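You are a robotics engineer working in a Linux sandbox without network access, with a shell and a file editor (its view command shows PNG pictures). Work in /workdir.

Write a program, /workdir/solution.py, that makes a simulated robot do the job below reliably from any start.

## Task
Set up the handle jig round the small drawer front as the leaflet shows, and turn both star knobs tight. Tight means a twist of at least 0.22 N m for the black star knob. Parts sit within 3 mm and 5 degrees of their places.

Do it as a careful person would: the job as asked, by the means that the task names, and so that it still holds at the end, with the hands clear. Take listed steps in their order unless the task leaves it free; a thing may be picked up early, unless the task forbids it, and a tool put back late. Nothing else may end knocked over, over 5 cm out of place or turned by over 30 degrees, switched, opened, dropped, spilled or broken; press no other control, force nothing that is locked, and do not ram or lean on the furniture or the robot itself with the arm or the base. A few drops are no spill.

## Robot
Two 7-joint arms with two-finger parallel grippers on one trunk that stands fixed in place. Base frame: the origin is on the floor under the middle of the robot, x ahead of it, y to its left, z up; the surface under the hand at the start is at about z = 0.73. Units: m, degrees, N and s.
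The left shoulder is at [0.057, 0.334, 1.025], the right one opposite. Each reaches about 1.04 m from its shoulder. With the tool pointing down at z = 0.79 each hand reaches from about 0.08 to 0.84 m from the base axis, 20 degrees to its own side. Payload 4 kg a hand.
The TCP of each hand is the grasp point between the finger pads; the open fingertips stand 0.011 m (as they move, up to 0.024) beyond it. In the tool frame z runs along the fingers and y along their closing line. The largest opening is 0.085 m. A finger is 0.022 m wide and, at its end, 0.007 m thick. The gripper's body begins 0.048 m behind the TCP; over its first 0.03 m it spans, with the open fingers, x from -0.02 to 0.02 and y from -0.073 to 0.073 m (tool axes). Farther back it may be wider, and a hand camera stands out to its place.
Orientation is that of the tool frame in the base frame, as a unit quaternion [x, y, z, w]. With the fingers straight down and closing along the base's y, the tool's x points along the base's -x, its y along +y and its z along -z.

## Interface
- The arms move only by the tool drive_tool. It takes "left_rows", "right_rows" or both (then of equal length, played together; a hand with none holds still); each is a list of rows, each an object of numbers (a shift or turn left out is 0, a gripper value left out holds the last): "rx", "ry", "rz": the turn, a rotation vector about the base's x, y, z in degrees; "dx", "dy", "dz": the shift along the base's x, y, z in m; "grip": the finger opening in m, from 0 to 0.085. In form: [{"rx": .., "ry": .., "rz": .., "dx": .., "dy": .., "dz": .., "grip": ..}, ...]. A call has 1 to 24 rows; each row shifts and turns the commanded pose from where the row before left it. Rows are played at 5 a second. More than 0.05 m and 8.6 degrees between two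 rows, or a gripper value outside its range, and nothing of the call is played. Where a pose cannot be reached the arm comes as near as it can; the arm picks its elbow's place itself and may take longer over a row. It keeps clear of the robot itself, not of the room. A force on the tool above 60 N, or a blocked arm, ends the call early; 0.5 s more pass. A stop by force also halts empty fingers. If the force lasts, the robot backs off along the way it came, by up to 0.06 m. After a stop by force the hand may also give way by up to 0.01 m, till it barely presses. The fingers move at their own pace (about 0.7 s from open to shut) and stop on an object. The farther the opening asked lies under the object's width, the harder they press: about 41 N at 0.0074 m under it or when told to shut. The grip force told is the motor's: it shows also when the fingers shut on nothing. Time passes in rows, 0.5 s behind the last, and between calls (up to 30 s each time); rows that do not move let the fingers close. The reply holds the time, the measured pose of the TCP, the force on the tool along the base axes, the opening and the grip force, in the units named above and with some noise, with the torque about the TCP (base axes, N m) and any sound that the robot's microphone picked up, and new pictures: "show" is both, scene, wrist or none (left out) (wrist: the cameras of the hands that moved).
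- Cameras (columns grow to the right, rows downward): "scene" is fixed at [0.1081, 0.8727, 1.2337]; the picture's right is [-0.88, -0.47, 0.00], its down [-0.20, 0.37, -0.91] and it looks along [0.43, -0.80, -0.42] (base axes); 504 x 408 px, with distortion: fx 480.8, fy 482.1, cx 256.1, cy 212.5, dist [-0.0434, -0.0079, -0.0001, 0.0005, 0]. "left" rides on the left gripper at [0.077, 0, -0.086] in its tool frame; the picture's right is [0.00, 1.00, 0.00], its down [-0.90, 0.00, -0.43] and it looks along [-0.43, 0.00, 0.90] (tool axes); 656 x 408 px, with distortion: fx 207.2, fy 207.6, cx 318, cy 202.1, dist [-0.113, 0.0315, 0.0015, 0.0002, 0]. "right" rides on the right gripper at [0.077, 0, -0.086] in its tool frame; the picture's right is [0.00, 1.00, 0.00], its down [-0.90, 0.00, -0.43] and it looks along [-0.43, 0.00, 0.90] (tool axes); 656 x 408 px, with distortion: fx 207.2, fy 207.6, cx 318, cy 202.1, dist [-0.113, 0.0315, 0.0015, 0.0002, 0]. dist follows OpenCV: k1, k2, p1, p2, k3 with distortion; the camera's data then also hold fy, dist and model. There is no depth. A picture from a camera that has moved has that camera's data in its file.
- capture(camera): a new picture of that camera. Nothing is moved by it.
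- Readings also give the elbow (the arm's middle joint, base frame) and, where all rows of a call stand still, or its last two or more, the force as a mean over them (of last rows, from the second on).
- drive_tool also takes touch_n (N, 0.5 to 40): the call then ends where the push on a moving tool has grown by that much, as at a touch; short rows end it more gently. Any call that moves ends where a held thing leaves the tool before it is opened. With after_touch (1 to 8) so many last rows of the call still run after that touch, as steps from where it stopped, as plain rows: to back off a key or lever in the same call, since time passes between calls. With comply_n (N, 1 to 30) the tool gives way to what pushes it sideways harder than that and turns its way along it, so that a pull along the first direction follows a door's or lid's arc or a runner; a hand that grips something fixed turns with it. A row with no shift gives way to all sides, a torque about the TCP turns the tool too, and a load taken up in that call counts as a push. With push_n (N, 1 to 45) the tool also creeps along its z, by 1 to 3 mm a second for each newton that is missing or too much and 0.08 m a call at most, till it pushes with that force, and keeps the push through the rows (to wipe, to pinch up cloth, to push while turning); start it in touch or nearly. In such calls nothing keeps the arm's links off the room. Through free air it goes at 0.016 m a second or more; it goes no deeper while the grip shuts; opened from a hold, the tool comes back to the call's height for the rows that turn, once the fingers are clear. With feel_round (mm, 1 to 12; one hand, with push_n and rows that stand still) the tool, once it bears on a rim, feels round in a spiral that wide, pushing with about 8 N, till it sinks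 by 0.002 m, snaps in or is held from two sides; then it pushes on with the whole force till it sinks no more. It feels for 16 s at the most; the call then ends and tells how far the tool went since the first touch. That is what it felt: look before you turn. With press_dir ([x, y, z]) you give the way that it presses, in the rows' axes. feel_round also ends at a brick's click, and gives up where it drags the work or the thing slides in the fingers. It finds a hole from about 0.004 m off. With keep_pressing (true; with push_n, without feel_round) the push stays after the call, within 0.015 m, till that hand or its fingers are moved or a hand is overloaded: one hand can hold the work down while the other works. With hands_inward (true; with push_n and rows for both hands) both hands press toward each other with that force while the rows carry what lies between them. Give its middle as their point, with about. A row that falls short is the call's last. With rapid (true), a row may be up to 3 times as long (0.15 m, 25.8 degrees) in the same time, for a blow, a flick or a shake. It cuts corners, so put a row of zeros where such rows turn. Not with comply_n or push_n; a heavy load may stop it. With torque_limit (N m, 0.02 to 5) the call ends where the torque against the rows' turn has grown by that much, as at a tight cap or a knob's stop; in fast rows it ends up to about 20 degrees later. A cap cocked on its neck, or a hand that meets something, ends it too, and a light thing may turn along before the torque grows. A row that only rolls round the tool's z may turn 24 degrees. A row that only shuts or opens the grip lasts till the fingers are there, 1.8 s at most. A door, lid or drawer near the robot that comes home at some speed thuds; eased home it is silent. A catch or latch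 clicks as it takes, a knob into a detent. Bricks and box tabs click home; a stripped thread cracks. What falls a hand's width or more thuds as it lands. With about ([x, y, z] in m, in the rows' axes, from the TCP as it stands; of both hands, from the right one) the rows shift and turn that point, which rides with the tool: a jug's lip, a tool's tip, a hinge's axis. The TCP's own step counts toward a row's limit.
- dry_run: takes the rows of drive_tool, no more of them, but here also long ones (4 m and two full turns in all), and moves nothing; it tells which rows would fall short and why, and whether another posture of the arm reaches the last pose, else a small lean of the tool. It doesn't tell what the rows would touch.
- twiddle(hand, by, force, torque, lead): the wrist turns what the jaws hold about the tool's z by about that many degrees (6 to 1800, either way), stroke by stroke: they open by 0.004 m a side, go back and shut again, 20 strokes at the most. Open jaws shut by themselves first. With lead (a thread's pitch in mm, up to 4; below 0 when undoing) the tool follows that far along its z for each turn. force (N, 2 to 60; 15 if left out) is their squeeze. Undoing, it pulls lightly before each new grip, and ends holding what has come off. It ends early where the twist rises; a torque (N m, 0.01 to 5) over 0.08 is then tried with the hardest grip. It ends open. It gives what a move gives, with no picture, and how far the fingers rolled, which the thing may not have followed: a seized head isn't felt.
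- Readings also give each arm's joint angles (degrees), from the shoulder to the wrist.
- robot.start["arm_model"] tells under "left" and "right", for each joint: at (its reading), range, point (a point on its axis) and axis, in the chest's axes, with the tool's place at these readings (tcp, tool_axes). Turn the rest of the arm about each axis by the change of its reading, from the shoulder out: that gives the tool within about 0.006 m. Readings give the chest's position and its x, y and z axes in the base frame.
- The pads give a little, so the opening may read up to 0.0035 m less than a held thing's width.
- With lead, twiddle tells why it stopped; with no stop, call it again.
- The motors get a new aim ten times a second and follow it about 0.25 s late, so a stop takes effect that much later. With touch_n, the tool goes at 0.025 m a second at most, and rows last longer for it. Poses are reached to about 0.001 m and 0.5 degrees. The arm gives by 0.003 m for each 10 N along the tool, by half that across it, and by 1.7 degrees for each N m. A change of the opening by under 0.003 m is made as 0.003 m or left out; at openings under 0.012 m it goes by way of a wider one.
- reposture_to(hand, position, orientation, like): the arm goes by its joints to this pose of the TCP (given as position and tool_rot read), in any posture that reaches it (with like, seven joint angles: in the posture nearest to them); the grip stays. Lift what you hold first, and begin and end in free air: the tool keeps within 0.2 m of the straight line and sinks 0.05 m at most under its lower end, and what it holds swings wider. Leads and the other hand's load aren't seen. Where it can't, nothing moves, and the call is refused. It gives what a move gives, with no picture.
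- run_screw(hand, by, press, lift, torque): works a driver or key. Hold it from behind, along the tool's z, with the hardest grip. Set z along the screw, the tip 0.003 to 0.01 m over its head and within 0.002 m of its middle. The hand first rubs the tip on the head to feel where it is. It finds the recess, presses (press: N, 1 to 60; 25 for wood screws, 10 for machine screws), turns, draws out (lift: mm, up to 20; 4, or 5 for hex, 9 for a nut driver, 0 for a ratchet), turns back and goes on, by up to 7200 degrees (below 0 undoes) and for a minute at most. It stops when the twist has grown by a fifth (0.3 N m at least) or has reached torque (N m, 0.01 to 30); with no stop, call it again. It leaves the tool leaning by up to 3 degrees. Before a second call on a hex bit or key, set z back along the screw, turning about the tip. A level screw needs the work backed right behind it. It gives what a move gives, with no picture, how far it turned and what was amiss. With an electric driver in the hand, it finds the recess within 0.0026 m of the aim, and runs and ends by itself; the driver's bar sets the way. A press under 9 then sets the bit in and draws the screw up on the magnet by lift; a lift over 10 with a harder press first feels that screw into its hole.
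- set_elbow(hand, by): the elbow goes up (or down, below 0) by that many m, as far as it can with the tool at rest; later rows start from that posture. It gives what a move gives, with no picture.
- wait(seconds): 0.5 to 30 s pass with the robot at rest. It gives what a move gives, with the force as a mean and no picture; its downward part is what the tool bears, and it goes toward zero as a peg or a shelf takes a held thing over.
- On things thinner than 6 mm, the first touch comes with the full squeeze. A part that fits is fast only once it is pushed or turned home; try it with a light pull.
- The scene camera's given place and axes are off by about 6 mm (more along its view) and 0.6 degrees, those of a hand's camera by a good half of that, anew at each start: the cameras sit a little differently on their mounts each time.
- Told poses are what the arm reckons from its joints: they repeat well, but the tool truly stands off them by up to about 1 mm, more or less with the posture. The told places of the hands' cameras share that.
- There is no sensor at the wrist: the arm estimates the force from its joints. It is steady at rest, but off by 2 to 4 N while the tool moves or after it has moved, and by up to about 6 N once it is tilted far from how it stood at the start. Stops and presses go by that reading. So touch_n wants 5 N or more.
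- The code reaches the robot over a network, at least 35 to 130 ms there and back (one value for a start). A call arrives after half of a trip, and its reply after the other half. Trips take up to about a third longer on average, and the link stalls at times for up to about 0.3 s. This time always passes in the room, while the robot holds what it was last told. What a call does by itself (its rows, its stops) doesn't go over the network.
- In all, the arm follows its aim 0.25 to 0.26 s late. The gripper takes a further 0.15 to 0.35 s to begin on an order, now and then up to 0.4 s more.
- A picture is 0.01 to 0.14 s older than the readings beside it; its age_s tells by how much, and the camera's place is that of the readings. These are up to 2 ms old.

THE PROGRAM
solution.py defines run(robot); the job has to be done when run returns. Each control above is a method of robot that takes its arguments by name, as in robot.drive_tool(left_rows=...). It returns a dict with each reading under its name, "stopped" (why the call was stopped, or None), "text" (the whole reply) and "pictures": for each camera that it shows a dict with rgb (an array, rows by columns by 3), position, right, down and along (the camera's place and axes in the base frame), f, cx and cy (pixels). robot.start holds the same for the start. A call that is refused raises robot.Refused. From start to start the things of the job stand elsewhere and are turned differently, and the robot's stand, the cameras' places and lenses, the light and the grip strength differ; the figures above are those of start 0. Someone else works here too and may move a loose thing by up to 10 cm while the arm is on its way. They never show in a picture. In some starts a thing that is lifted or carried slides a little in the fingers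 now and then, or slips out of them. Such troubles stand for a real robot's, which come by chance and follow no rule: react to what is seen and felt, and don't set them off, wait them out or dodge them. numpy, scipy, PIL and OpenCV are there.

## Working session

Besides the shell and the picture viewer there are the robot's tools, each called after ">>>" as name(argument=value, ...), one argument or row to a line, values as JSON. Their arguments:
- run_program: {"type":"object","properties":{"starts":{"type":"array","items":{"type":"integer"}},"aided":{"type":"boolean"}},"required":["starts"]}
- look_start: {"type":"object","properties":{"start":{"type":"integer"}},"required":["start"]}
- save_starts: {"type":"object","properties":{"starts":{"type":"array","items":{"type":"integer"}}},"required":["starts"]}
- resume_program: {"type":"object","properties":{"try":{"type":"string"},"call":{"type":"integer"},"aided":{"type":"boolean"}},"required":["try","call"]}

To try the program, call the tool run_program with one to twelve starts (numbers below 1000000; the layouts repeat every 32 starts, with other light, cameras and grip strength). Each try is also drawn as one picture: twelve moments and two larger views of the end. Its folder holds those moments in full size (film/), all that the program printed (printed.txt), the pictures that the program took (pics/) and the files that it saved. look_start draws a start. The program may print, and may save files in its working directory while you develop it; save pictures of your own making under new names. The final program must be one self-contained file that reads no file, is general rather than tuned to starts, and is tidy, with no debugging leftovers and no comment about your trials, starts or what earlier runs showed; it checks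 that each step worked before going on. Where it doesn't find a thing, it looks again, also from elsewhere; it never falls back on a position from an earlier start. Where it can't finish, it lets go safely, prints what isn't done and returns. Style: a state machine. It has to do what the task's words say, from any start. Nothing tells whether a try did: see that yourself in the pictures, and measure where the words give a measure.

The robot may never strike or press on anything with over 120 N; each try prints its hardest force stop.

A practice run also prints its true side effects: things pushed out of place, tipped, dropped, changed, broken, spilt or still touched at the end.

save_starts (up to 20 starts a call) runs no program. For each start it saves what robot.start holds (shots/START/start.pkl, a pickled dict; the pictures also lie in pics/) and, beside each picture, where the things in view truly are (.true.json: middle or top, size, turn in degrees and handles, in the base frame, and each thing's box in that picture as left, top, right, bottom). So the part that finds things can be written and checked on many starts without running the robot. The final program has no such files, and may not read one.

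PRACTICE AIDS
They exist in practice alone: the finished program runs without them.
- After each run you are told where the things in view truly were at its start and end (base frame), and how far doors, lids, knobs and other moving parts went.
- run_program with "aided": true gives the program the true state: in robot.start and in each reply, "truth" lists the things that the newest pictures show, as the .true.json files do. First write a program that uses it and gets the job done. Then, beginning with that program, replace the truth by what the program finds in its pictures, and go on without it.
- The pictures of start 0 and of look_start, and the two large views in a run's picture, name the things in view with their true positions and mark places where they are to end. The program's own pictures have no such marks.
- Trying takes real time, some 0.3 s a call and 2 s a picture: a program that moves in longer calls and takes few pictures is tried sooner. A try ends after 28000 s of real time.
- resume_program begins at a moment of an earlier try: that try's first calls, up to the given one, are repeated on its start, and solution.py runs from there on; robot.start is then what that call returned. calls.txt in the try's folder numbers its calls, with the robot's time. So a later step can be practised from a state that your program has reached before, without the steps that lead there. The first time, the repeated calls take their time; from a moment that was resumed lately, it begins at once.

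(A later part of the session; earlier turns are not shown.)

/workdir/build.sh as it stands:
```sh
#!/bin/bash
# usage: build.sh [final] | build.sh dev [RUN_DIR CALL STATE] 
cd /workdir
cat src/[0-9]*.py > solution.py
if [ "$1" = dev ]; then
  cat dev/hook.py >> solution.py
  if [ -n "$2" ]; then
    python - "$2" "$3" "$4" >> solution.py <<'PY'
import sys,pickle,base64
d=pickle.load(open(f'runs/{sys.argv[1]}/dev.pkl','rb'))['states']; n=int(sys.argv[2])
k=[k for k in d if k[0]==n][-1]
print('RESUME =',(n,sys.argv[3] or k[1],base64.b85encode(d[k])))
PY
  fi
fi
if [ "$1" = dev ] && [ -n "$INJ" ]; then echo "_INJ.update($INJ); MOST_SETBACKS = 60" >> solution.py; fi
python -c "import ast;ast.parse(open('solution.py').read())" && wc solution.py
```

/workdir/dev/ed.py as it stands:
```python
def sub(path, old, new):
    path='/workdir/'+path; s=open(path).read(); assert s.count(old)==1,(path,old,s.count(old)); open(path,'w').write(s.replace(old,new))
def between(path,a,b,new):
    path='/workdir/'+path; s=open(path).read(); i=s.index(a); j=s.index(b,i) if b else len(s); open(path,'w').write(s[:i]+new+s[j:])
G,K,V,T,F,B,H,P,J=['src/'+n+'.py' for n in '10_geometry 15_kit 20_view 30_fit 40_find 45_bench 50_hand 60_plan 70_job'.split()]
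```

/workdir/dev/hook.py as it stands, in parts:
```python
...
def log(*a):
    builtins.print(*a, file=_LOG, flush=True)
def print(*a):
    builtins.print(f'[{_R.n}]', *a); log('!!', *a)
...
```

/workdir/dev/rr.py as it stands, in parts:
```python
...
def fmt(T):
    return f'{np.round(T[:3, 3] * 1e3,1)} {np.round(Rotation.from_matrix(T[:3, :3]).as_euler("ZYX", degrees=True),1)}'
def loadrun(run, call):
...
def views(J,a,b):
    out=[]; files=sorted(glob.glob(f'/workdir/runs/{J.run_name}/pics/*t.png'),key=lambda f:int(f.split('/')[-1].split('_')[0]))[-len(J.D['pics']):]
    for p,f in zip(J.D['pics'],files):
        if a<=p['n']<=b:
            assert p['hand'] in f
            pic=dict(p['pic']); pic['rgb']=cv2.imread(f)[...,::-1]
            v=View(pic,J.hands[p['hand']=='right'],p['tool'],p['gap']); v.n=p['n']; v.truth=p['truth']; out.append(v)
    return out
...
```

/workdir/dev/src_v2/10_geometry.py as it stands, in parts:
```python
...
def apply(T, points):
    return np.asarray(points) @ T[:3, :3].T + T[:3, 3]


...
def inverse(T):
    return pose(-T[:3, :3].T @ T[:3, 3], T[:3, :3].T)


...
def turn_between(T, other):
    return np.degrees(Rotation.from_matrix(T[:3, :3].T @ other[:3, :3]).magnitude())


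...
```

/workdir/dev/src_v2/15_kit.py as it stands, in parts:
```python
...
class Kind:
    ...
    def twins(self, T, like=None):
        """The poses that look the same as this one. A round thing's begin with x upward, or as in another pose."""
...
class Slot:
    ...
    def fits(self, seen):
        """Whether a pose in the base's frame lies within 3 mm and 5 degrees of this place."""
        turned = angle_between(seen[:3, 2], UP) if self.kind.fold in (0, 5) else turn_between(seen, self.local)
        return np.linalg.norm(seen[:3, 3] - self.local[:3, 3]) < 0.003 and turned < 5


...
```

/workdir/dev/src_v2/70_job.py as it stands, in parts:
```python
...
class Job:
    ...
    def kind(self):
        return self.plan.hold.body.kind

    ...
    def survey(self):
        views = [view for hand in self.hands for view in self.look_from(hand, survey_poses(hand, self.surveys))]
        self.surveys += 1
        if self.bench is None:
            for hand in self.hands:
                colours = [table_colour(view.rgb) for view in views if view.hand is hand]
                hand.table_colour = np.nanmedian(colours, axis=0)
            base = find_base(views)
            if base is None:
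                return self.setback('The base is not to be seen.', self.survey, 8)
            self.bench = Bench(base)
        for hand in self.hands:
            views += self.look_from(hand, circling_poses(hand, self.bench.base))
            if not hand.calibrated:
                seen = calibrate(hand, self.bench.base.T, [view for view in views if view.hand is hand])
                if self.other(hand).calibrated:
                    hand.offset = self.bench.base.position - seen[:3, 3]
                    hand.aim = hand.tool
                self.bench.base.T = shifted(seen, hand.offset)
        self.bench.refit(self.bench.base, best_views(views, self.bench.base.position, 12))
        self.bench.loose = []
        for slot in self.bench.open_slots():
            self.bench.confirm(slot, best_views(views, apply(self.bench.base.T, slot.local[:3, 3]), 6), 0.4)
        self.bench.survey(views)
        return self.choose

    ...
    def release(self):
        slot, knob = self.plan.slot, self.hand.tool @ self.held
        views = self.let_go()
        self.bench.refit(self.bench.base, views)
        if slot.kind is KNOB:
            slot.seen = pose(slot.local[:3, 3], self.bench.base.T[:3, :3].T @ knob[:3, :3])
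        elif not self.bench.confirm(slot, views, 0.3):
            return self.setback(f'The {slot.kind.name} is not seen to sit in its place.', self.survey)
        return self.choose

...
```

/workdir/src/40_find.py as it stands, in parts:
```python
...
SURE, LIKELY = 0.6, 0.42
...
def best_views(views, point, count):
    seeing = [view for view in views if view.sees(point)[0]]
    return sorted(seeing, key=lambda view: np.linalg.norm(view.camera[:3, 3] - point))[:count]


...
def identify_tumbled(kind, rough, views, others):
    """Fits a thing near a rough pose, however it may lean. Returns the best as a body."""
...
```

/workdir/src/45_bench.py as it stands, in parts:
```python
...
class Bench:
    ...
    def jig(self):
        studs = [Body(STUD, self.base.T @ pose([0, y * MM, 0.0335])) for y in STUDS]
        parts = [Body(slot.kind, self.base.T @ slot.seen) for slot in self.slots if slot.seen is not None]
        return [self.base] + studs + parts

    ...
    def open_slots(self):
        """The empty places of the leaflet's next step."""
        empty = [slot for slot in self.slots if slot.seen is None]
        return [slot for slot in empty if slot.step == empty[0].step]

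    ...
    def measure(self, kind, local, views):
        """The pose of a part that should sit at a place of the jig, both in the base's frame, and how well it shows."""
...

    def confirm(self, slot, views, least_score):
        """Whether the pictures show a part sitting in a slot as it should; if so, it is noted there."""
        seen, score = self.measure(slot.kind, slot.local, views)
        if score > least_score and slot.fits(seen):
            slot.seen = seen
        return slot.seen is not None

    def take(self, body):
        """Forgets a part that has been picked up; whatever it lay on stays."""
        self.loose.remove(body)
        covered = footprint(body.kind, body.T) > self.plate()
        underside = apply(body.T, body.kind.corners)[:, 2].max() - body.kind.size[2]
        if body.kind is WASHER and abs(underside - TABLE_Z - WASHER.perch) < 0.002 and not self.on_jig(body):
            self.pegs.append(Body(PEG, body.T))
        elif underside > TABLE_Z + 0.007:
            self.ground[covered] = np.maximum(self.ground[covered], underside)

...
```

View /workdir/v/d13.png

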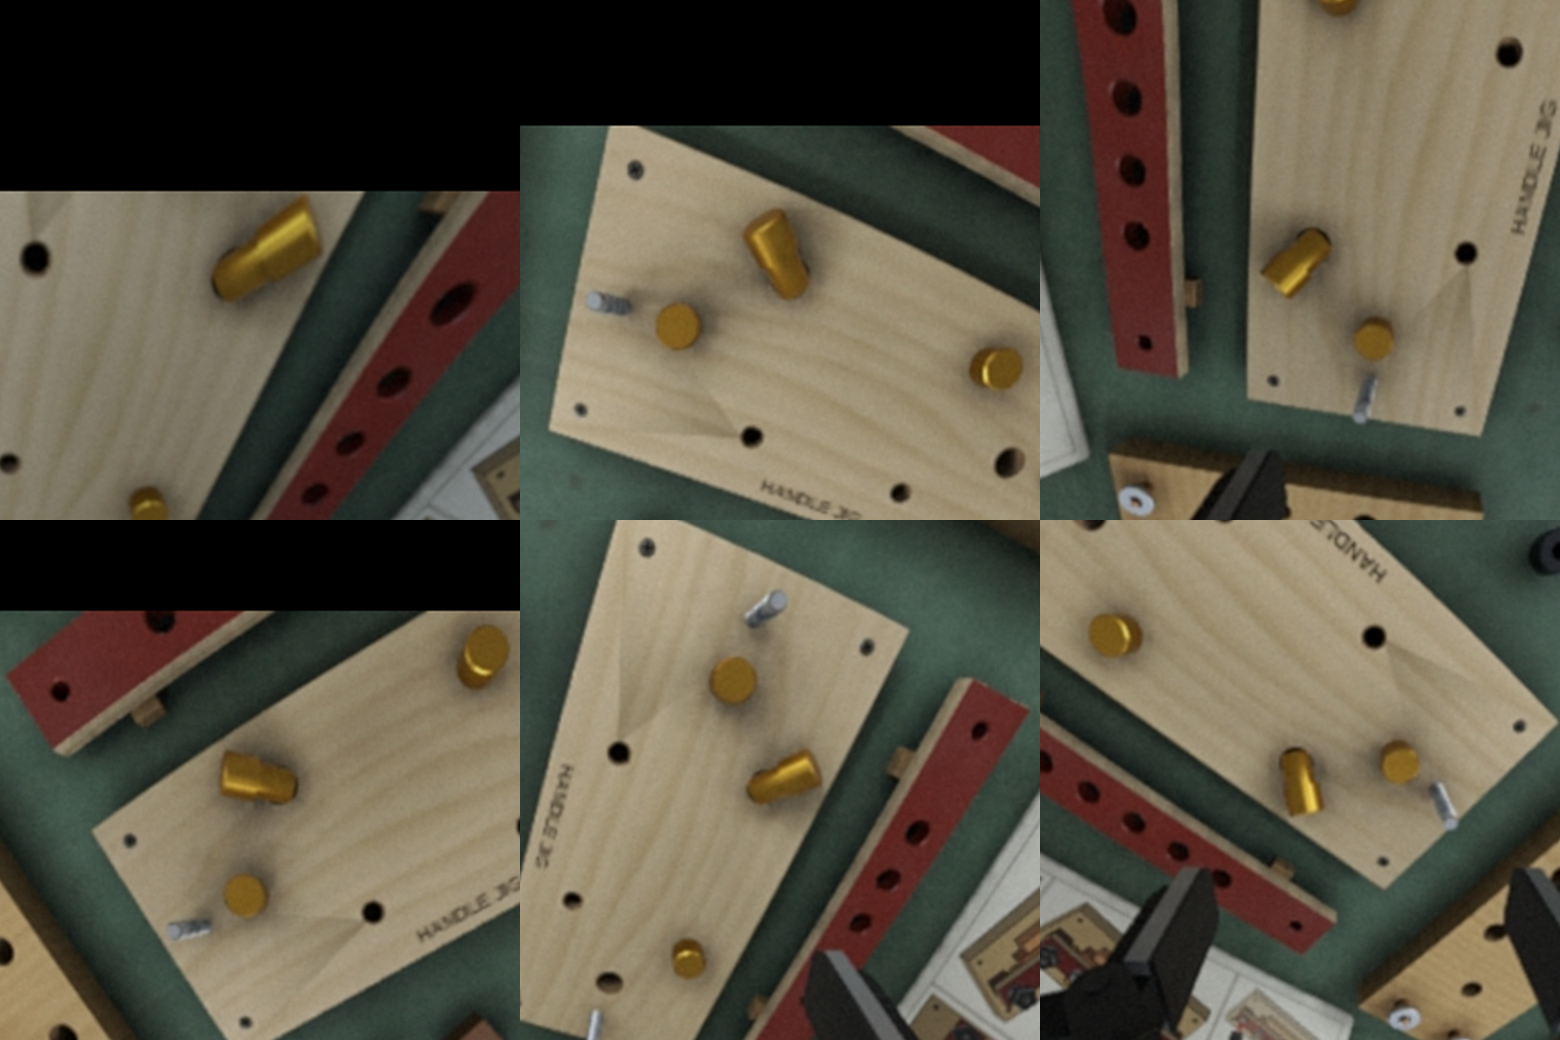

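```bash
cd /workdir && grep -n -B3 -A2 "> measure" runs/05*/log.txt runs/04*/log.txt | grep "> measure" | awk '{for(i=3;i<=7;i++) if ($i ~ /^-?0\.[0-9][0-9]$/) { if ($i>0.24 && $i<0.56) print; break}}' | cut -c1-170
```

```text
runs/052_start0/log.txt:260:   > measure brass dog 0.31 off [ 1.5  0.2 -0.7] [0.8 0.7 0.3]
runs/052_start0/log.txt:641:   > measure fence 0.48 off [-0.2 -0.3 -1.1] [ 0.5 -0.6 -0.3]
runs/052_start0/log.txt:779:   > measure drawer front 0.30 off [ 1.2 -4.2  7.2] [ 0.1 -0.1 -2.9]
runs/052_start0/log.txt:898:   > measure drawer front 0.31 off [ 1.1 -3.7  7.8] [-0.8 -0.2 -3.1]
runs/052_start1/log.txt:261:   > measure brass dog 0.36 off [-0.  -0.6 -1.9] [ 1.7 -0.3  1.6]
runs/052_start11/log.txt:492:   > measure fence 0.44 off [-0.7 -0.3 -0.7] [ 0.4  0.5 -0. ]
runs/052_start3/log.txt:333:   > measure brass dog 0.43 off [ 0.1 -4.9 -2.1] [-0.6 -0.7 -2.7]
runs/052_start3/log.txt:1031:   > measure black bush 0.36 off [-0.3 -3.1 -2.7] [-0.1 -0.3  0.8]
runs/052_start5/log.txt:338:   > measure brass dog 0.26 off [ 0.5 -2.3 -1.2] [ 0.9 -0.6 -1.7]
runs/052_start5/log.txt:1276:   > measure washer 0.47 off [ 3.4  0.8 -0.9] [-0.5 -0.4  0.1]
runs/052_start6/log.txt:1300:   > measure silver bush 0.26 off [ 1.3  0.1 -2.6] [0.1 0.1 0. ]
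runs/052_start7/log.txt:468:   > measure fence 0.55 off [-0.   0.1 -1. ] [ 0.3  0.3 -0. ]
runs/052_start7/log.txt:503:   > measure drawer front 0.55 off [ 0.3 -0.4  0.1] [ 0.2 -0.1 -0.3]
runs/052_start8/log.txt:994:   > measure guide bar 0.27 off [0.5 0.9 6.7] [-1.5 -1.1 -0. ]
runs/052_start9/log.txt:298:   > measure brass dog 0.32 off [-3.5 -1.8 -0.8] [ 0.  -0.5  0.5]
runs/053_start0/log.txt:107:   > measure drawer front 0.26 off [ 1.6 -4.   5.5] [ 0.1  0.6 -2.8]
runs/053_start0/log.txt:243:   > measure drawer front 0.40 off [-1.4  0.9  5.7] [-4.6 -0.4 -0.3]
runs/055_start13/log.txt:331:   > measure brass dog 0.40 off [0.3 1.1 0.2] [-2.1 -0.2 -0. ]
runs/055_start13/log.txt:630:   > measure drawer front 0.49 off [-0.4  0.1 -0.3] [-0.1  0.5  0.5]
runs/055_start16/log.txt:1621:   > measure black bush 0.26 off [1.2 0.6 1.2] [ 0.1 -0.1  0. ]
runs/055_start16/log.txt:1751:   > measure black bush 0.25 off [1.3 1.1 0.3] [-0.1 -0.   0.8]
runs/055_start17/log.txt:463:   > measure fence 0.54 off [-0.1  0.3 -1.2] [ 0.3 -0.3 -0.2]
runs/055_start19/log.txt:619:   > measure fence 0.54 off [-5.1  2.5  8.9] [-1.7  2.   0.1]
runs/055_start20/log.txt:330:   > measure fence 0.51 off [-0.2 -0.4 -1.1] [ 0.3 -0.4 -0.1]
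runs/055_start20/log.txt:510:   > measure drawer front 0.53 off [ 0.7  0.3 -1.1] [-0.3 -0.1 -0.3]
runs/055_start22/log.txt:1066:   > measure black bush 0.37 off [-1.4 -2.6 -4.2] [0.1 0.2 0.6]
runs/055_start23/log.txt:268:   > measure brass dog 0.38 off [-0.4  1.4 -4.2] [ 0.2 -0.3 -1.5]
runs/045_start77/log.txt:451:   > measure fence 0.53 off [-0.4 -0.1 -0.8] [ 0.3 -0.6 -0.1]
runs/045_start80/log.txt:341:   > measure drawer front 0.53 off [0.1 1.1 0.7] [ 0.6 -0.2  0. ]
runs/045_start81/log.txt:308:   > measure fence 0.55 off [-0.5 -0.6 -1.4] [-0.1  0.4 -0. ]
runs/045_start81/log.txt:382:   > measure spacer block 0.55 off [ 1.  -0.4 -1.1] [ 0.5  0.2 -0.6]
runs/045_start83/log.txt:441:   > measure fence 0.47 off [ 0.1  0.1 -1.4] [ 0.2 -0.1 -0.2]
runs/045_start85/log.txt:263:   > measure brass dog 0.26 off [-0.6 -0.5 -2.6] [-0.1 -0.6  0.5]
runs/045_start86/log.txt:609:   > measure fence 0.52 off [-0.7 -0.3 -0.8] [ 0.4  0.3 -0. ]
runs/045_start86/log.txt:716:   > measure spacer block 0.55 off [-0.3 -0.6  0. ] [-0.1 -0.2  0.2]
runs/046_start88/log.txt:312:   > measure fence 0.55 off [-0.1  0.4 -0.3] [ 0.8  0.9 -0. ]
runs/046_start90/log.txt:303:   > measure fence 0.51 off [-0.1  0.3 -1.5] [-0.4  0.4  0.1]
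runs/046_start92/log.txt:308:   > measure fence 0.50 off [-0.4  0.3 -1. ] [ 0.2  0.2 -0.3]
runs/046_start92/log.txt:345:   > measure drawer front 0.50 off [-0.5  0.6 -0.3] [-0.   0.5  0.7]
runs/046_start96/log.txt:546:   > measure spacer block 0.50 off [-0.2 -0.5  0. ] [0.6 0.6 1.2]
```

```bash
cd /workdir && cat > dev/t38.py <<'E'
exec(open('/workdir/dev/rr.py').read())
import re
cases=[l.split(':')[:2] for l in """052_start0:260 052_start0:641 052_start1:261 052_start11:492 052_start3:333 052_start3:1031 052_start5:338 052_start5:1276 052_start6:1300 052_start7:468 052_start7:503 052_start9:298 053_start0:243 055_start13:331 055_start13:630 055_start16:1621 055_start17:463 055_start20:330 055_start20:510 055_start22:1066 055_start23:268 045_start77:451 045_start80:341 045_start81:382 045_start83:441 046_start90:303 046_start92:308 046_start92:345 046_start96:546""".split()]
for run,line in cases[int(sys.argv[1])::2]:
    L=open(f'/workdir/runs/{run}/log.txt').read().split('\n'); i=int(line)-1
    st=[l for l in L[:i] if l.startswith('==')][-1].split(); nx=[l for l in L[i:] if l.startswith('==')][0].split()
    a,z=int(st[2][1:]),int(nx[2][1:]); name=re.search(r'measure (.*?) -?\d',L[i]).group(1); want=float(re.search(r' (-?0\.\d\d) off',L[i]).group(1))
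    try: J=loadrun(run,a); V=views(J,a+1,z)
    except Exception as e: print(run,'x',e); continue
    b=J.bench; b.loose=[] if st[1]=='survey' else b.loose; best=None
    for slot in b.open_slots():
        if slot.kind.name!=name: continue
        vs=best_views(V,apply(b.base.T,slot.local[:3,3]),6)
        if not vs: continue
        seen,score=b.measure(slot.kind,slot.local,vs)
        if best is None or abs(score-want)<abs(best[2]-want): best=slot,seen,score,vs
    slot,seen,score,vs=best; t=time.time()
    r=identify_tumbled(slot.kind,b.base.T@slot.local,vs,b.jig())
    tw=min(slot.kind.twins(r.T),key=lambda T:turn_between(T,b.base.T@slot.local))
    print(run,st[1],name,len(vs),f'{want:.2f} {score:.2f} fits {slot.fits(seen)} | rival {r.score:.2f} fits {slot.fits(inverse(b.base.T)@tw)}',fmt(inverse(b.base.T@slot.local)@tw),f'{time.time()-t:.0f}s',flush=True)
E
(OMP_NUM_THREADS=1 python dev/t38.py 0 > /tmp/a0.txt 2>&1 &); OMP_NUM_THREADS=1 python dev/t38.py 1 > /tmp/a1.txt 2>&1; while pgrep -f t38.py >/dev/null; do sleep 2; done; cat /tmp/a0.txt /tmp/a1.txt | grep -v -i warn | cut -c1-200
```

```text
052_start0 survey brass dog 6 0.31 0.31 fits True | rival 0.20 fits False [ 2.8 -0.8  0.7] [ 112.   -24.2 -165. ] 1s
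052_start1 survey brass dog 6 0.36 0.38 fits True | rival 0.26 fits False [ 1.  -0.5 -4.3] [-148.9   13.7 -176.3] 1s
052_start3 survey brass dog 6 0.43 0.43 fits False | rival 0.67 fits False [ 1.1 -4.1 11. ] [-5.4  0.1 16.2] 1s
052_start5 survey brass dog 6 0.26 0.25 fits False | rival 0.72 fits False [-0.4 -8.2 18. ] [-5.3 -0.   0.1] 1s
052_start6 survey silver bush 6 0.26 0.27 fits False | rival 0.68 fits False [2.2 2.6 6.6] [ -5.   18.9 -36.6] 1s
052_start7 release drawer front 2 0.55 0.57 fits True | rival 0.58 fits True [ 0.7 -0.2 -0.3] [-0.1 -0.   0.1] 1s
053_start0 survey drawer front 6 0.40 0.39 fits False | rival 0.61 fits False [ -1.9 -12.1   7.6] [-0.2 -0.1 -5.3] 1s
055_start13 release drawer front 2 0.49 0.49 fits True | rival 0.49 fits True [-0.5  0.  -0.3] [0.5 0.1 0. ] 1s
055_start17 release fence 2 0.54 0.54 fits True | rival 0.54 fits True [-0.3 -0.4 -1.2] [-0.3  0.  -0. ] 1s
055_start20 release drawer front 2 0.53 0.52 fits True | rival 0.53 fits True [ 0.9 -0.  -1.3] [-0.3 -0.1  0. ] 1s
055_start23 survey brass dog 6 0.38 0.36 fits False | rival 0.73 fits False [-4.8  7.3  9.4] [ 10.5 -25.3 -54.7] 1s
045_start80 release drawer front 2 0.53 0.53 fits True | rival 0.59 fits True [ 1.1  1.  -0.6] [ 0.1 -0.  -0.1] 1s
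045_start83 release fence 2 0.47 0.48 fits True | rival 0.48 fits True [-0.1 -0.4 -1.7] [-0.2  0.1 -0.1] 1s
046_start92 release fence 2 0.50 0.50 fits True | rival 0.52 fits True [-0.5 -0.4 -1.1] [-0.3  0.1 -0. ] 1s
046_start96 release spacer block 2 0.50 0.50 fits True | rival 0.51 fits True [-0.2 -0.5 -0.1] [ 1.5 -0.   0. ] 1s
052_start0 release fence 2 0.48 0.48 fits True | rival 0.49 fits True [-0.2 -1.1 -1.5] [-0.4 -0.  -0.1] 1s
052_start11 release fence 2 0.44 0.44 fits True | rival 0.44 fits True [-0.8 -1.5 -0.5] [-0.1 -0.1  0.1] 1s
052_start3 survey black bush 6 0.36 0.25 fits True | rival 0.54 fits False [-0.3 -3.9  7.1] [-4.1 -9.8 40.3] 1s
052_start5 survey washer 6 0.47 0.47 fits False | rival 0.66 fits False [3.5 3.5 8.2] [ -9.5  34.4 -43.7] 1s
052_start7 release fence 2 0.55 0.55 fits True | rival 0.54 fits True [-0.  -0.4 -0.8] [-0.1 -0.   0.1] 1s
052_start9 survey brass dog 6 0.32 0.31 fits False | rival 0.80 fits False [-9.4 -5.3 17.7] [1.1 0.1 0. ] 1s
055_start13 survey brass dog 6 0.40 0.40 fits False | rival 0.31 fits False [-0.6 -1.5 -5.2] [114.    6.7 176.3] 1s
055_start16 survey black bush 6 0.26 0.26 fits True | rival 0.53 fits False [0.6 2.3 6. ] [ -6.6  18.5 -35.5] 1s
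055_start20 release fence 2 0.51 0.52 fits True | rival 0.53 fits True [ 0.  -0.7 -1.4] [-0.  -0.1 -0. ] 1s
055_start22 survey black bush 6 0.37 0.37 fits False | rival 0.57 fits False [-1.6 -2.6  5. ] [  0.8 -15.3  28.5] 2s
045_start77 release fence 2 0.53 0.53 fits True | rival 0.53 fits True [ 0.3 -0.7 -0.7] [ 0.1  0.1 -0. ] 1s
045_start81 release spacer block 2 0.55 0.55 fits True | rival 0.54 fits True [ 0.6  0.9 -1.8] [-0.4 -0.   0.1] 1s
046_start90 release fence 2 0.51 0.51 fits True | rival 0.49 fits True [-0.1 -0.3 -1.7] [ 0.   0.1 -0.1] 1s
046_start92 release drawer front 2 0.50 0.51 fits True | rival 0.51 fits True [-0.6  1.5 -0.3] [ 0.9  0.1 -0. ] 1s
```

```bash
cd /workdir && cat > /tmp/e.py <<'E'
exec(open('/workdir/dev/ed.py').read())
between(B,"    def confirm(self","    def take(self",'''    def confirm(self, slot, views):
        """Whether the pictures show a part sitting in a slot as it should; if so, it is noted there."""
        kind = slot.kind
        seen, score = self.measure(kind, slot.local, views)
        # Beech stands out less from the base than the other parts do.
        sits = score > (0.35 if kind.material == 'beech' else 0.47) and slot.fits(seen)
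        if sits and score < SURE:
            freely = identify_tumbled(kind, self.base.T @ slot.local, views, self.jig())
            sits = any(slot.fits(inverse(self.base.T) @ T) for T in kind.twins(freely.T))
        slot.seen = seen if sits else None
        return sits

''')
sub(J,"slot.local[:3, 3]), 6), 0.4)","slot.local[:3, 3]), 6))")
sub(J,"self.bench.confirm(slot, views, 0.3)","self.bench.confirm(slot, views)")
E
python /tmp/e.py && INJ="until=3" ./build.sh dev 055_start13 151 survey
```

```text
  2085  13317 121111 solution.py
```

>>> resume_program(
  try="055_start13",
  call=151,
  aided=true,
)

```text
start 13: the program ran to its end; ended at 617 s after 188 calls; force stops 0; side effects: none; picture: runs/056_start13/film.png
truly, at the start (base frame, m): brass dog middle [0.376, 0.327, 0.747], turned 87.0 degrees; brass dog middle [0.475, 0.252, 0.747], turned -131.0 degrees; brass dog middle [0.609, 0.393, 0.747], turned -139.0 degrees; brass dog middle [0.46, 0.005, 0.747], turned 146.0 degrees; silver drill bush middle [0.748, 0.447, 0.741], turned -76.0 degrees; silver drill bush middle [0.556, 0.444, 0.741], turned 155.0 degrees; black drill bush middle [0.463, 0.146, 0.741], turned 112.0 degrees; small drawer front middle [0.424, -0.215, 0.739], turned 158.0 degrees; dowelled fence middle [0.603, -0.21, 0.749], turned -90.0 degrees; red guide bar middle [0.725, 0.06, 0.746], turned -90.0 degrees; spacer block middle [0.448, 0.089, 0.739], turned -165.0 degrees; thick washer middle [0.735, 0.355, 0.766], turned -90.0 degrees; spacer block middle [0.66, -0.168, 0.739], turned 163.0 degrees; thick washer middle [0.735, 0.295, 0.766], turned -90.0 degrees; black star knob middle [0.724, -0.176, 0.74], turned 85.0 degrees; black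 star knob middle [0.786, -0.229, 0.74], turned 122.0 degrees
truly, at the end (base frame, m): brass dog middle [0.59, -0.036, 0.753], turned 18.0 degrees; brass dog middle [0.59, 0.156, 0.753], turned -118.0 degrees; brass dog middle [0.629, 0.115, 0.753], turned -159.0 degrees; brass dog middle [0.629, 0.005, 0.753], turned 152.0 degrees; silver drill bush middle [0.748, 0.447, 0.741], turned -76.0 degrees; silver drill bush middle [0.556, 0.444, 0.741], turned 155.0 degrees; black drill bush middle [0.463, 0.146, 0.741], turned 112.0 degrees; small drawer front middle [0.424, -0.215, 0.739], turned 158.0 degrees; dowelled fence middle [0.551, 0.06, 0.756], turned -90.0 degrees; red guide bar middle [0.725, 0.06, 0.746], turned -90.0 degrees; spacer block middle [0.448, 0.089, 0.739], turned -165.0 degrees; thick washer middle [0.735, 0.355, 0.766], turned -90.0 degrees; spacer block middle [0.66, -0.168, 0.739], turned 163.0 degrees; thick washer middle [0.735, 0.295, 0.766], turned -90.0 degrees; black star knob middle [0.724, -0.176, 0.74], turned 85.0 degrees; black star knob middle [0.786, -0.229, 0.74], turned 122.0 degrees
[270] The brass dog has been moved to where there is more room.
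339 calls, 62 pics, 173s
```

```bash
cd /workdir && for r in 055_start22 055_start15 052_start3; do echo "#### $r"; grep -n "knob did not\|INJECTED.*knob" runs/$r/log.txt; done; awk '/== choose @10[0-9][0-9]/{f=1} f' runs/055_start22/log.txt | grep -v "^  [0-9]* t[0-9]* [lr] \(24\|set_elbow\)" | sed -n 1,110p | cut -c1-215
```

```text
#### 055_start22
1381:!! INJECTED star knob [ 589.8 -114.2  838.6]
1536:!! The star knob did not go in.
1553:!! The star knob did not go in.
1570:!! The star knob did not go in.
1797:!! The star knob did not go in.
1812:!! The star knob did not go in.
1827:!! The star knob did not go in.
#### 055_start15
1224:!! INJECTED late star knob [585.6  85.6 846.6]
1382:!! The star knob did not go in.
1403:!! The star knob did not go in.
#### 052_start3
1568:!! INJECTED late star knob [590.3 -61.2 843. ]
1717:!! The star knob did not go in.
1738:!! The star knob did not go in.
== choose @1058 1391s
   plan right star knob cost 1.86 pick [ 822.7 -285.8  759.9] [  7.4 -13.   29.8] open 38/54 goal [ 590.3 -115.3  806.4] [144.   0.  -0.] slot True drop 0.0
== approach @1058 1392s
  1059 t1879 r 2  [ 380.  -360.2 1020.3] [  0.    0.2 -90.2] F[2.4 1.1 0.7] g54.0 E[  88 -341 1444]  
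   > plan_route 5 z1020
  1060 t1882 r 13  [ 535.9 -333.7  943.9] [   2.6   -4.6 -174.3] F[-0.5  0.7  0.2] g54.0 E[ 238 -329 1406]  
  1061 t1886 r 14  [ 704.4 -306.4  863.2] [ 5.4 -9.7 94.7] F[0.5 0.1 0.7] g54.0 E[ 374 -270 1297]  
  1062 t1889 r 10  [ 824.2 -286.3  805.7] [  7.5 -13.   29.7] F[1.3 0.9 0.8] g54.0 E[ 452 -271 1167]  
  1063 t1890 r 1 {'show': 'wrist'} [ 824.  -286.4  805.5] [  7.5 -12.9  29.8] F[1.3 1.  1.5] g54.0 E[ 452 -271 1167]  
   > refresh True 0.68 [ 826.6 -283.4  740.5] [31.4  0.  -0. ]
   plan right star knob cost 1.36 pick [ 823.1 -285.6  759.8] [  7.8 -12.8  31.4] open 38/54 goal [ 590.3 -115.3  806.4] [144.   0.  -0.] slot True drop 0.0
== grasp @1063 1397s
   > plan_route 5 z805
  1064 t1890 r 1  [ 823.7 -286.1  804.2] [  7.7 -12.7  31.2] F[1.3 0.7 0.9] g54.0 E[ 452 -273 1166]  
  1065 t1894 r 12 {'touch_n': 7.0} [ 824.3 -286.1  758.7] [  7.8 -12.7  31.1] F[1.  1.3 2.2] g54.0 E[ 458 -271 1144]  
  1066 t1895 r 2  [ 824.4 -286.   759.2] [  7.8 -12.9  31.1] F[0.9 1.3 1.6] g37.9 E[ 458 -271 1144]  
  1067 t1897 r 7 {'touch_n': 20} [ 824.2 -285.9  789.3] [  7.8 -12.9  31.2] F[ 0.7  1.5 -0.3] g37.9 E[ 454 -273 1159]  
  1068 t1898 r 1 {'show': 'wrist'} [ 824.2 -285.9  789. ] [  7.8 -12.9  31.2] F[ 0.8  1.5 -0.2] g37.9 E[ 455 -273 1160]  
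   > fit_held star knob 0.76 moved [ 0.8 -0.2 -0.2] [ 0.1  0.2 -0.6] at [ 827.6 -284.3  770. ] [30.6  0.1  0.1]
== carry @1068 1400s
   > plan_route 5 z790
  1069 t1902 r 16  [ 640.6 -150.8  828.3] [  8.6   7.  122.1] F[2.2 0.2 0.7] g37.9 E[ 390 -216 1257]  
  1070 t1903 r 4  [ 594.3 -118.5  837.4] [  8.9  12.3 144.4] F[ 1.6  0.4 -1.6] g37.9 E[ 381 -214 1270]  
== align @1070 1402s
  1071 t1904 r 1 {'show': 'wrist'} [ 594.3 -118.5  836.9] [  9.   12.3 144.4] F[ 1.5  0.8 -0.8] g37.9 E[ 381 -214 1270]  
   > fit_held star knob 0.39 moved [-1.5 -1.  -3.5] [-0.2  0.1 -0.7] at [ 589.3 -116.5  814.5] [143.1  -0.1   0.1]
   > locate [ 590.2 -115.4  806.4] [ 0.1 -0.1  0. ]
== insert @1071 1403s
  1072 t1905 r 1  [ 595.3 -116.7  835.9] [  9.   12.  145.5] F[1.  0.1 0.2] g37.9 E[ 380 -214 1271]  
  1073 t1907 r 6 {'touch_n': 7.0} [ 595.5 -116.8  827.7] [  9.2  12.1 145.5] F[1.4 0.2 3.7] g37.9 E[ 383 -213 1266]  
  1074 t1911 r 18  [ 591.1 -118.8  827.3] [13.2 -7.5 60.8] F[ 0.8 -1.   4.4] g37.9 E[ 307 -170 1325]  
  1075 t1912 r 3  [ 589.6 -118.5  827.3] [ 10.9 -11.1  45.6] F[2.  0.5 5. ] g37.9 E[ 290 -150 1327]  
  1076 t1915 r 12 {'touch_n': 16} [ 588.2 -119.2  835. ] [ 10.7 -10.9  45.7] F[ 0.3 -0.4 -1.3] g37.9 E[ 286 -151 1331]  
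  1077 t1916 r 1  [ 588.8 -119.   840.4] [ 10.7 -10.9  45.7] F[ 0.8  0.6 -0.3] g37.9 E[ 284 -150 1333]  
!! The star knob did not go in.
== align @1077 1408s
  1078 t1917 r 1 {'show': 'wrist'} [ 588.7 -119.1  840.4] [ 10.7 -10.9  45.7] F[0.6 0.5 0. ] g37.9 E[ 284 -152 1332]  
   > fit_held star knob 0.58 moved [ 1.2 -1.   0.6] [-0.2 -0.1  0.8] at [ 592.2 -116.   818.6] [45.2 -0.1 -0.2]
   > locate [ 590.4 -115.3  806.5] [ 0.  -0.1  0. ]
  1079 t1920 r 16  [ 593.5 -119.   836.9] [  9.1   9.7 133.5] F[ 1.9  0.4 -0.6] g37.9 E[ 368 -204 1282]  
  1080 t1922 r 2  [ 594.  -119.7  837.3] [  8.8  12.5 144.7] F[0.6 0.5 0.4] g37.9 E[ 379 -211 1271]  
  1081 t1922 r 1 {'show': 'wrist'} [ 594.  -119.3  837.3] [  8.9  12.4 144.6] F[0.5 0.8 0.4] g37.9 E[ 379 -211 1271]  
   > fit_held star knob 0.40 moved [-0.7 -1.2 -0.8] [-0.1  0.1 -0.5] at [ 589.2 -117.2  814.7] [143.6   0.    0.2]
   > locate [ 590.5 -115.3  806.5] [ 0.1 -0.1  0. ]
== insert @1081 1412s
  1082 t1923 r 1  [ 595.2 -117.1  836.1] [  9.1  12.1 145. ] F[1.1 0.6 0.1] g37.9 E[ 379 -211 1271]  
  1083 t1925 r 6 {'touch_n': 7.0} [ 595.2 -117.8  827.4] [  9.   12.2 144.9] F[1.4 0.9 2.8] g37.9 E[ 382 -209 1267] stopped in row 6 (right hand): the force on the tool changed by as much as was asked; the commanded
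  1084 t1929 r 18  [ 589.5 -119.2  827.3] [13.3 -7.8 60.6] F[3.5 0.5 3.3] g37.9 E[ 307 -173 1326]  
  1085 t1931 r 3  [ 588.8 -119.   827.3] [ 11.2 -11.   45.3] F[1.6 1.  5.3] g37.9 E[ 291 -152 1329]  
  1086 t1934 r 12 {'touch_n': 16} [ 588.4 -119.2  835.6] [ 11.  -10.8  45.3] F[ 0.9  0.9 -0.2] g37.9 E[ 287 -154 1332]  
  1087 t1934 r 1  [ 588.1 -119.4  840.3] [ 11.  -10.8  45.3] F[ 1.1  0.6 -1. ] g37.9 E[ 284 -154 1333]  
!! The star knob did not go in.
== align @1087 1416s
  1088 t1935 r 1 {'show': 'wrist'} [ 588.2 -119.5  840.3] [ 11.  -10.8  45.3] F[ 1.2  0.6 -0.9] g37.9 E[ 284 -154 1333]  
   > fit_held star knob 0.54 moved [ 1.1 -0.8  0.8] [-0.1  0.   0.4] at [ 591.6 -116.2  818.6] [44.7 -0.1  0.2]
   > locate [ 590.1 -115.1  806.6] [ 0.  -0.1  0. ]
  1089 t1939 r 16  [ 593.  -117.9  837. ] [  9.1   9.8 133.3] F[ 1.   0.2 -1.4] g37.9 E[ 369 -204 1281]  
  1090 t1940 r 2  [ 593.8 -117.4  836.4] [  8.9  12.1 144.5] F[0.4 0.2 1. ] g37.9 E[ 379 -211 1271]  
  1091 t1941 r 1 {'show': 'wrist'} [ 593.8 -117.4  836.6] [  8.9  12.1 144.5] F[0.4 0.3 0.8] g37.9 E[ 378 -212 1272]  
   > fit_held star knob 0.39 moved [-0.7 -1.3 -0.4] [-0.2  0.1 -0.9] at [ 589.  -115.4  814.4] [143.    0.3   0.1]
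   > locate [ 590.2 -115.4  806.5] [ 0.1 -0.1  0. ]
== insert @1091 1423s
  1092 t1942 r 1  [ 594.4 -116.9  835.1] [  8.7  12.3 145.6] F[ 1.  -0.6  0.3] g37.9 E[ 381 -212 1269]  
  1093 t1944 r 6 {'touch_n': 7.0} [ 595.2 -116.9  827.6] [  8.9  12.3 145.6] F[0.2 0.3 5.6] g37.9 E[ 383 -211 1266]  
  1094 t1948 r 18  [ 590.6 -118.5  827.4] [13.3 -7.8 61. ] F[1.9 0.2 4.9] g37.9 E[ 307 -170 1325]  
  1095 t1949 r 3  [ 589.1 -118.3  827.3] [ 10.8 -11.3  45.7] F[1.  0.2 8.2] g37.9 E[ 290 -149 1327]  
  1096 t1952 r 12 {'touch_n': 16} [ 587.5 -118.6  833.8] [ 10.6 -11.1  45.8] F[ 1.6  0.4 -1.7] g37.9 E[ 286 -150 1331]  
  1097 t1953 r 1  [ 588.  -118.5  840.9] [ 10.6 -11.1  45.8] F[ 1.5  0.2 -1.8] g37.9 E[ 282 -150 1333]  
!! The star knob did not go in.
== recover @1097 1428s
  1098 t1955 r wait {'seconds': 1.5} [ 588.1 -118.6  840.5] [ 10.6 -11.1  45.8] F[ 1.5  0.  -1.7] g37.9 E[ 282 -150 1333]  
   > plan_route 5 z841
  1099 t1958 r 16  [442.  -14.9 798.9] [  9.3   9.6 133.1] F[ 2.  -0.5  0.1] g37.9 E[ 292 -151 1325]  
  1100 t1960 r 2  [424.9  -1.2 793.1] [  9.   12.2 143.9] F[ 2.5 -0.6  0.9] g37.9 E[ 299 -149 1321]  
  1101 t1962 r 16 {'touch_n': 7.0} [424.4  -1.7 760.8] [  8.9  12.2 143.9] F[1.5 0.6 1.2] g37.9 E[ 313 -141 1303] stopped in row 11 (right hand): the force on the tool changed by as much as was asked; the commanded 
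  1102 t1964 r 2  [424.3  -1.7 760.8] [  8.9  12.2 143.9] F[1.3 1.  0.8] g50.4 E[ 313 -141 1303]  
  1103 t1965 r 4  [424.3  -1.5 805.4] [  8.9  12.2 143.9] F[ 2.4  0.1 -0.2] g50.4 E[ 293 -153 1327]  
!! The star knob was not held as it should be.
== survey @1103 1433s
   > plan_route 5 z806
  1104 t1969 r 15  [ 392.5 -258.   958.6] [   2.6    3.3 -125.7] F[1.8 2.5 0. ] g50.4 E[ 149 -328 1435]  
  1105 t1970 r 6  [ 379.4 -360.6 1019.8] [  0.3  -0.  -90.2] F[1.5 1.8 0.3] g50.4 E[  88 -340 1445]  
  1106 t1972 r 2  [ 379.6 -360.5 1019.7] [  0.3   0.  -89.7] F[2.2 1.4 0.2] g85.3 E[  88 -340 1445]  
  1107 t1973 l 4  [ 339.5  399.  1019.8] [ -0.2  -0.  114.9] F[ 1.4  1.1 -0.1] g85.3 E[  54  336 1446]  
  1108 t1975 l 1 {'show': 'wrist'} [ 339.6  399.6 1019.6] [ -0.1  -0.1 114.7] F[ 1.5  1.4 -0.1] g85.3 E[  54  336 1446]  
  1109 t1978 l 7  [ 460.1  179.9 1099.1] [  0.1   0.1 134.7] F[0.7 1.  1.1] g85.3 E[ 168  291 1429]  
  1110 t1979 l 1 {'show': 'wrist'} [ 460.1  179.9 1099.1] [  0.1   0.1 134.7] F[0.8 1.1 0.9] g85.3 E[ 168  291 1429]  
  1111 t1982 l 11  [ 540.   390.3 1099.6] [  -0.1    0.1 -154.7] F[1.4 0.4 1.1] g85.3 E[ 234  322 1408]  
  1112 t1983 l 1 {'show': 'wrist'} [ 539.9  390.  1099.6] [  -0.1    0.1 -154.9] F[ 1.7 -0.2  1. ] g85.3 E[ 234  322 1408]  
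  1113 t1986 l 13  [361.  399.9 920.4] [ -0.1   0.1 114.9] F[ 0.4 -0.2  0.7] g85.3 E[ 134  343 1438]  
  1114 t1987 l 1 {'show': 'wrist'} [361.2 399.9 920.3] [ -0.2   0.1 115. ] F[ 0.5 -0.6  1.1] g85.3 E[ 134  343 1438]  
  1115 t1988 l 3  [360.1 309.7 919.7] [  0.1   0.1 115. ] F[-1.6  2.7  0. ] g85.3 E[ 127  329 1439]  
  1116 t1989 l 1 {'show': 'wrist'} [360.1 310.6 919.9] [ -0.2   0.1 115.1] F[-1.7  2.8  0. ] g85.3 E[ 128  329 1439]  
  1117 t1990 l 4  [360.3 159.2 920.3] [ -0.1   0.2 115. ] F[0.3 1.1 0.7] g85.3 E[ 159  291 1431]  
  1118 t1991 l 1 {'show': 'wrist'} [360.4 160.1 920.4] [ -0.2   0.1 115. ] F[0.5 1.1 1.1] g85.3 E[ 159  292 1432]  
  1119 t1994 l 7  [620.2 159.9 920.9] [ -0.1  -0.1 114.9] F[-0.6  2.7 -0.1] g85.3 E[ 338  258 1332]  
  1120 t1995 l 1 {'show': 'wrist'} [620.  160.1 919.9] [ -0.1  -0.1 114.9] F[-0.4  3.4 -0.4] g85.3 E[ 339  258 1332]  
  1121 t1997 l 4  [630.2 309.6 920. ] [ -0.2  -0.1 114.7] F[-0.9  2.3  0.5] g85.3 E[ 337  333 1342]  
  1122 t1998 l 1 {'show': 'wrist'} [630.4 310.3 920. ] [  0.1  -0.1 114.9] F[-1.   3.4  0.5] g85.3 E[ 337  333 1342]  
  1123 t1999 l 3  [680.1 400.6 920.3] [ 0.  -0.2 94.9] F[0.6 0.6 0.5] g85.3 E[ 373  387 1300]  
  1124 t2000 l 1 {'show': 'wrist'} [680.  400.7 920.3] [ 0.1 -0.2 95.1] F[0.8 0.6 0.3] g85.3 E[ 373  387 1300]  
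  1125 t2003 l 14  [700.5 400.4 919.9] [  7.7 -15.9 172.2] F[ 1.   2.  -0.2] g85.3 E[ 334  311 1343]  
  1126 t2005 l 6  [710.6 400.4 920.7] [  10.5  -22.6 -154.8] F[0.5 2.8 0.7] g85.3 E[ 323  275 1349]  
  1127 t2006 l 1 {'show': 'wrist'} [710.3 400.2 920.1] [  10.6  -22.6 -154.9] F[0.1 3.1 0. ] g85.3 E[ 322  274 1348]  
  1128 t2007 l 4  [640.1 400.  920.3] [  -0.1   -0.  -154.9] F[0.4 2.  0. ] g85.3 E[ 352  321 1327]  
  1129 t2008 l 1 {'show': 'wrist'} [640.4 399.9 920.5] [  -0.1   -0.  -154.9] F[0.4 2.  0. ] g85.3 E[ 352  321 1327]  
  1130 t2010 l 6  [459.9 309.8 920.9] [   0.    -0.2 -154.9] F[ 1.2  2.3 -0.9] g85.3 E[ 206  289 1417]  
  1131 t2010 l 1 {'show': 'wrist'} [459.9 310.  919.9] [  -0.1   -0.  -154.9] F[ 1.3  2.8 -0.1] g85.3 E[ 208  288 1415]  
  1132 t2012 l 5  [290.1 310.1 919.7] [  -0.1   -0.2 -155. ] F[0.9 1.5 1.4] g85.3 E[  61  335 1446]  
  1133 t2013 l 1 {'show': 'wrist'} [290.3 310.4 919.8] [  -0.1   -0.  -154.9] F[1.  1.6 1.5] g85.3 E[  63  335 1446]  
```

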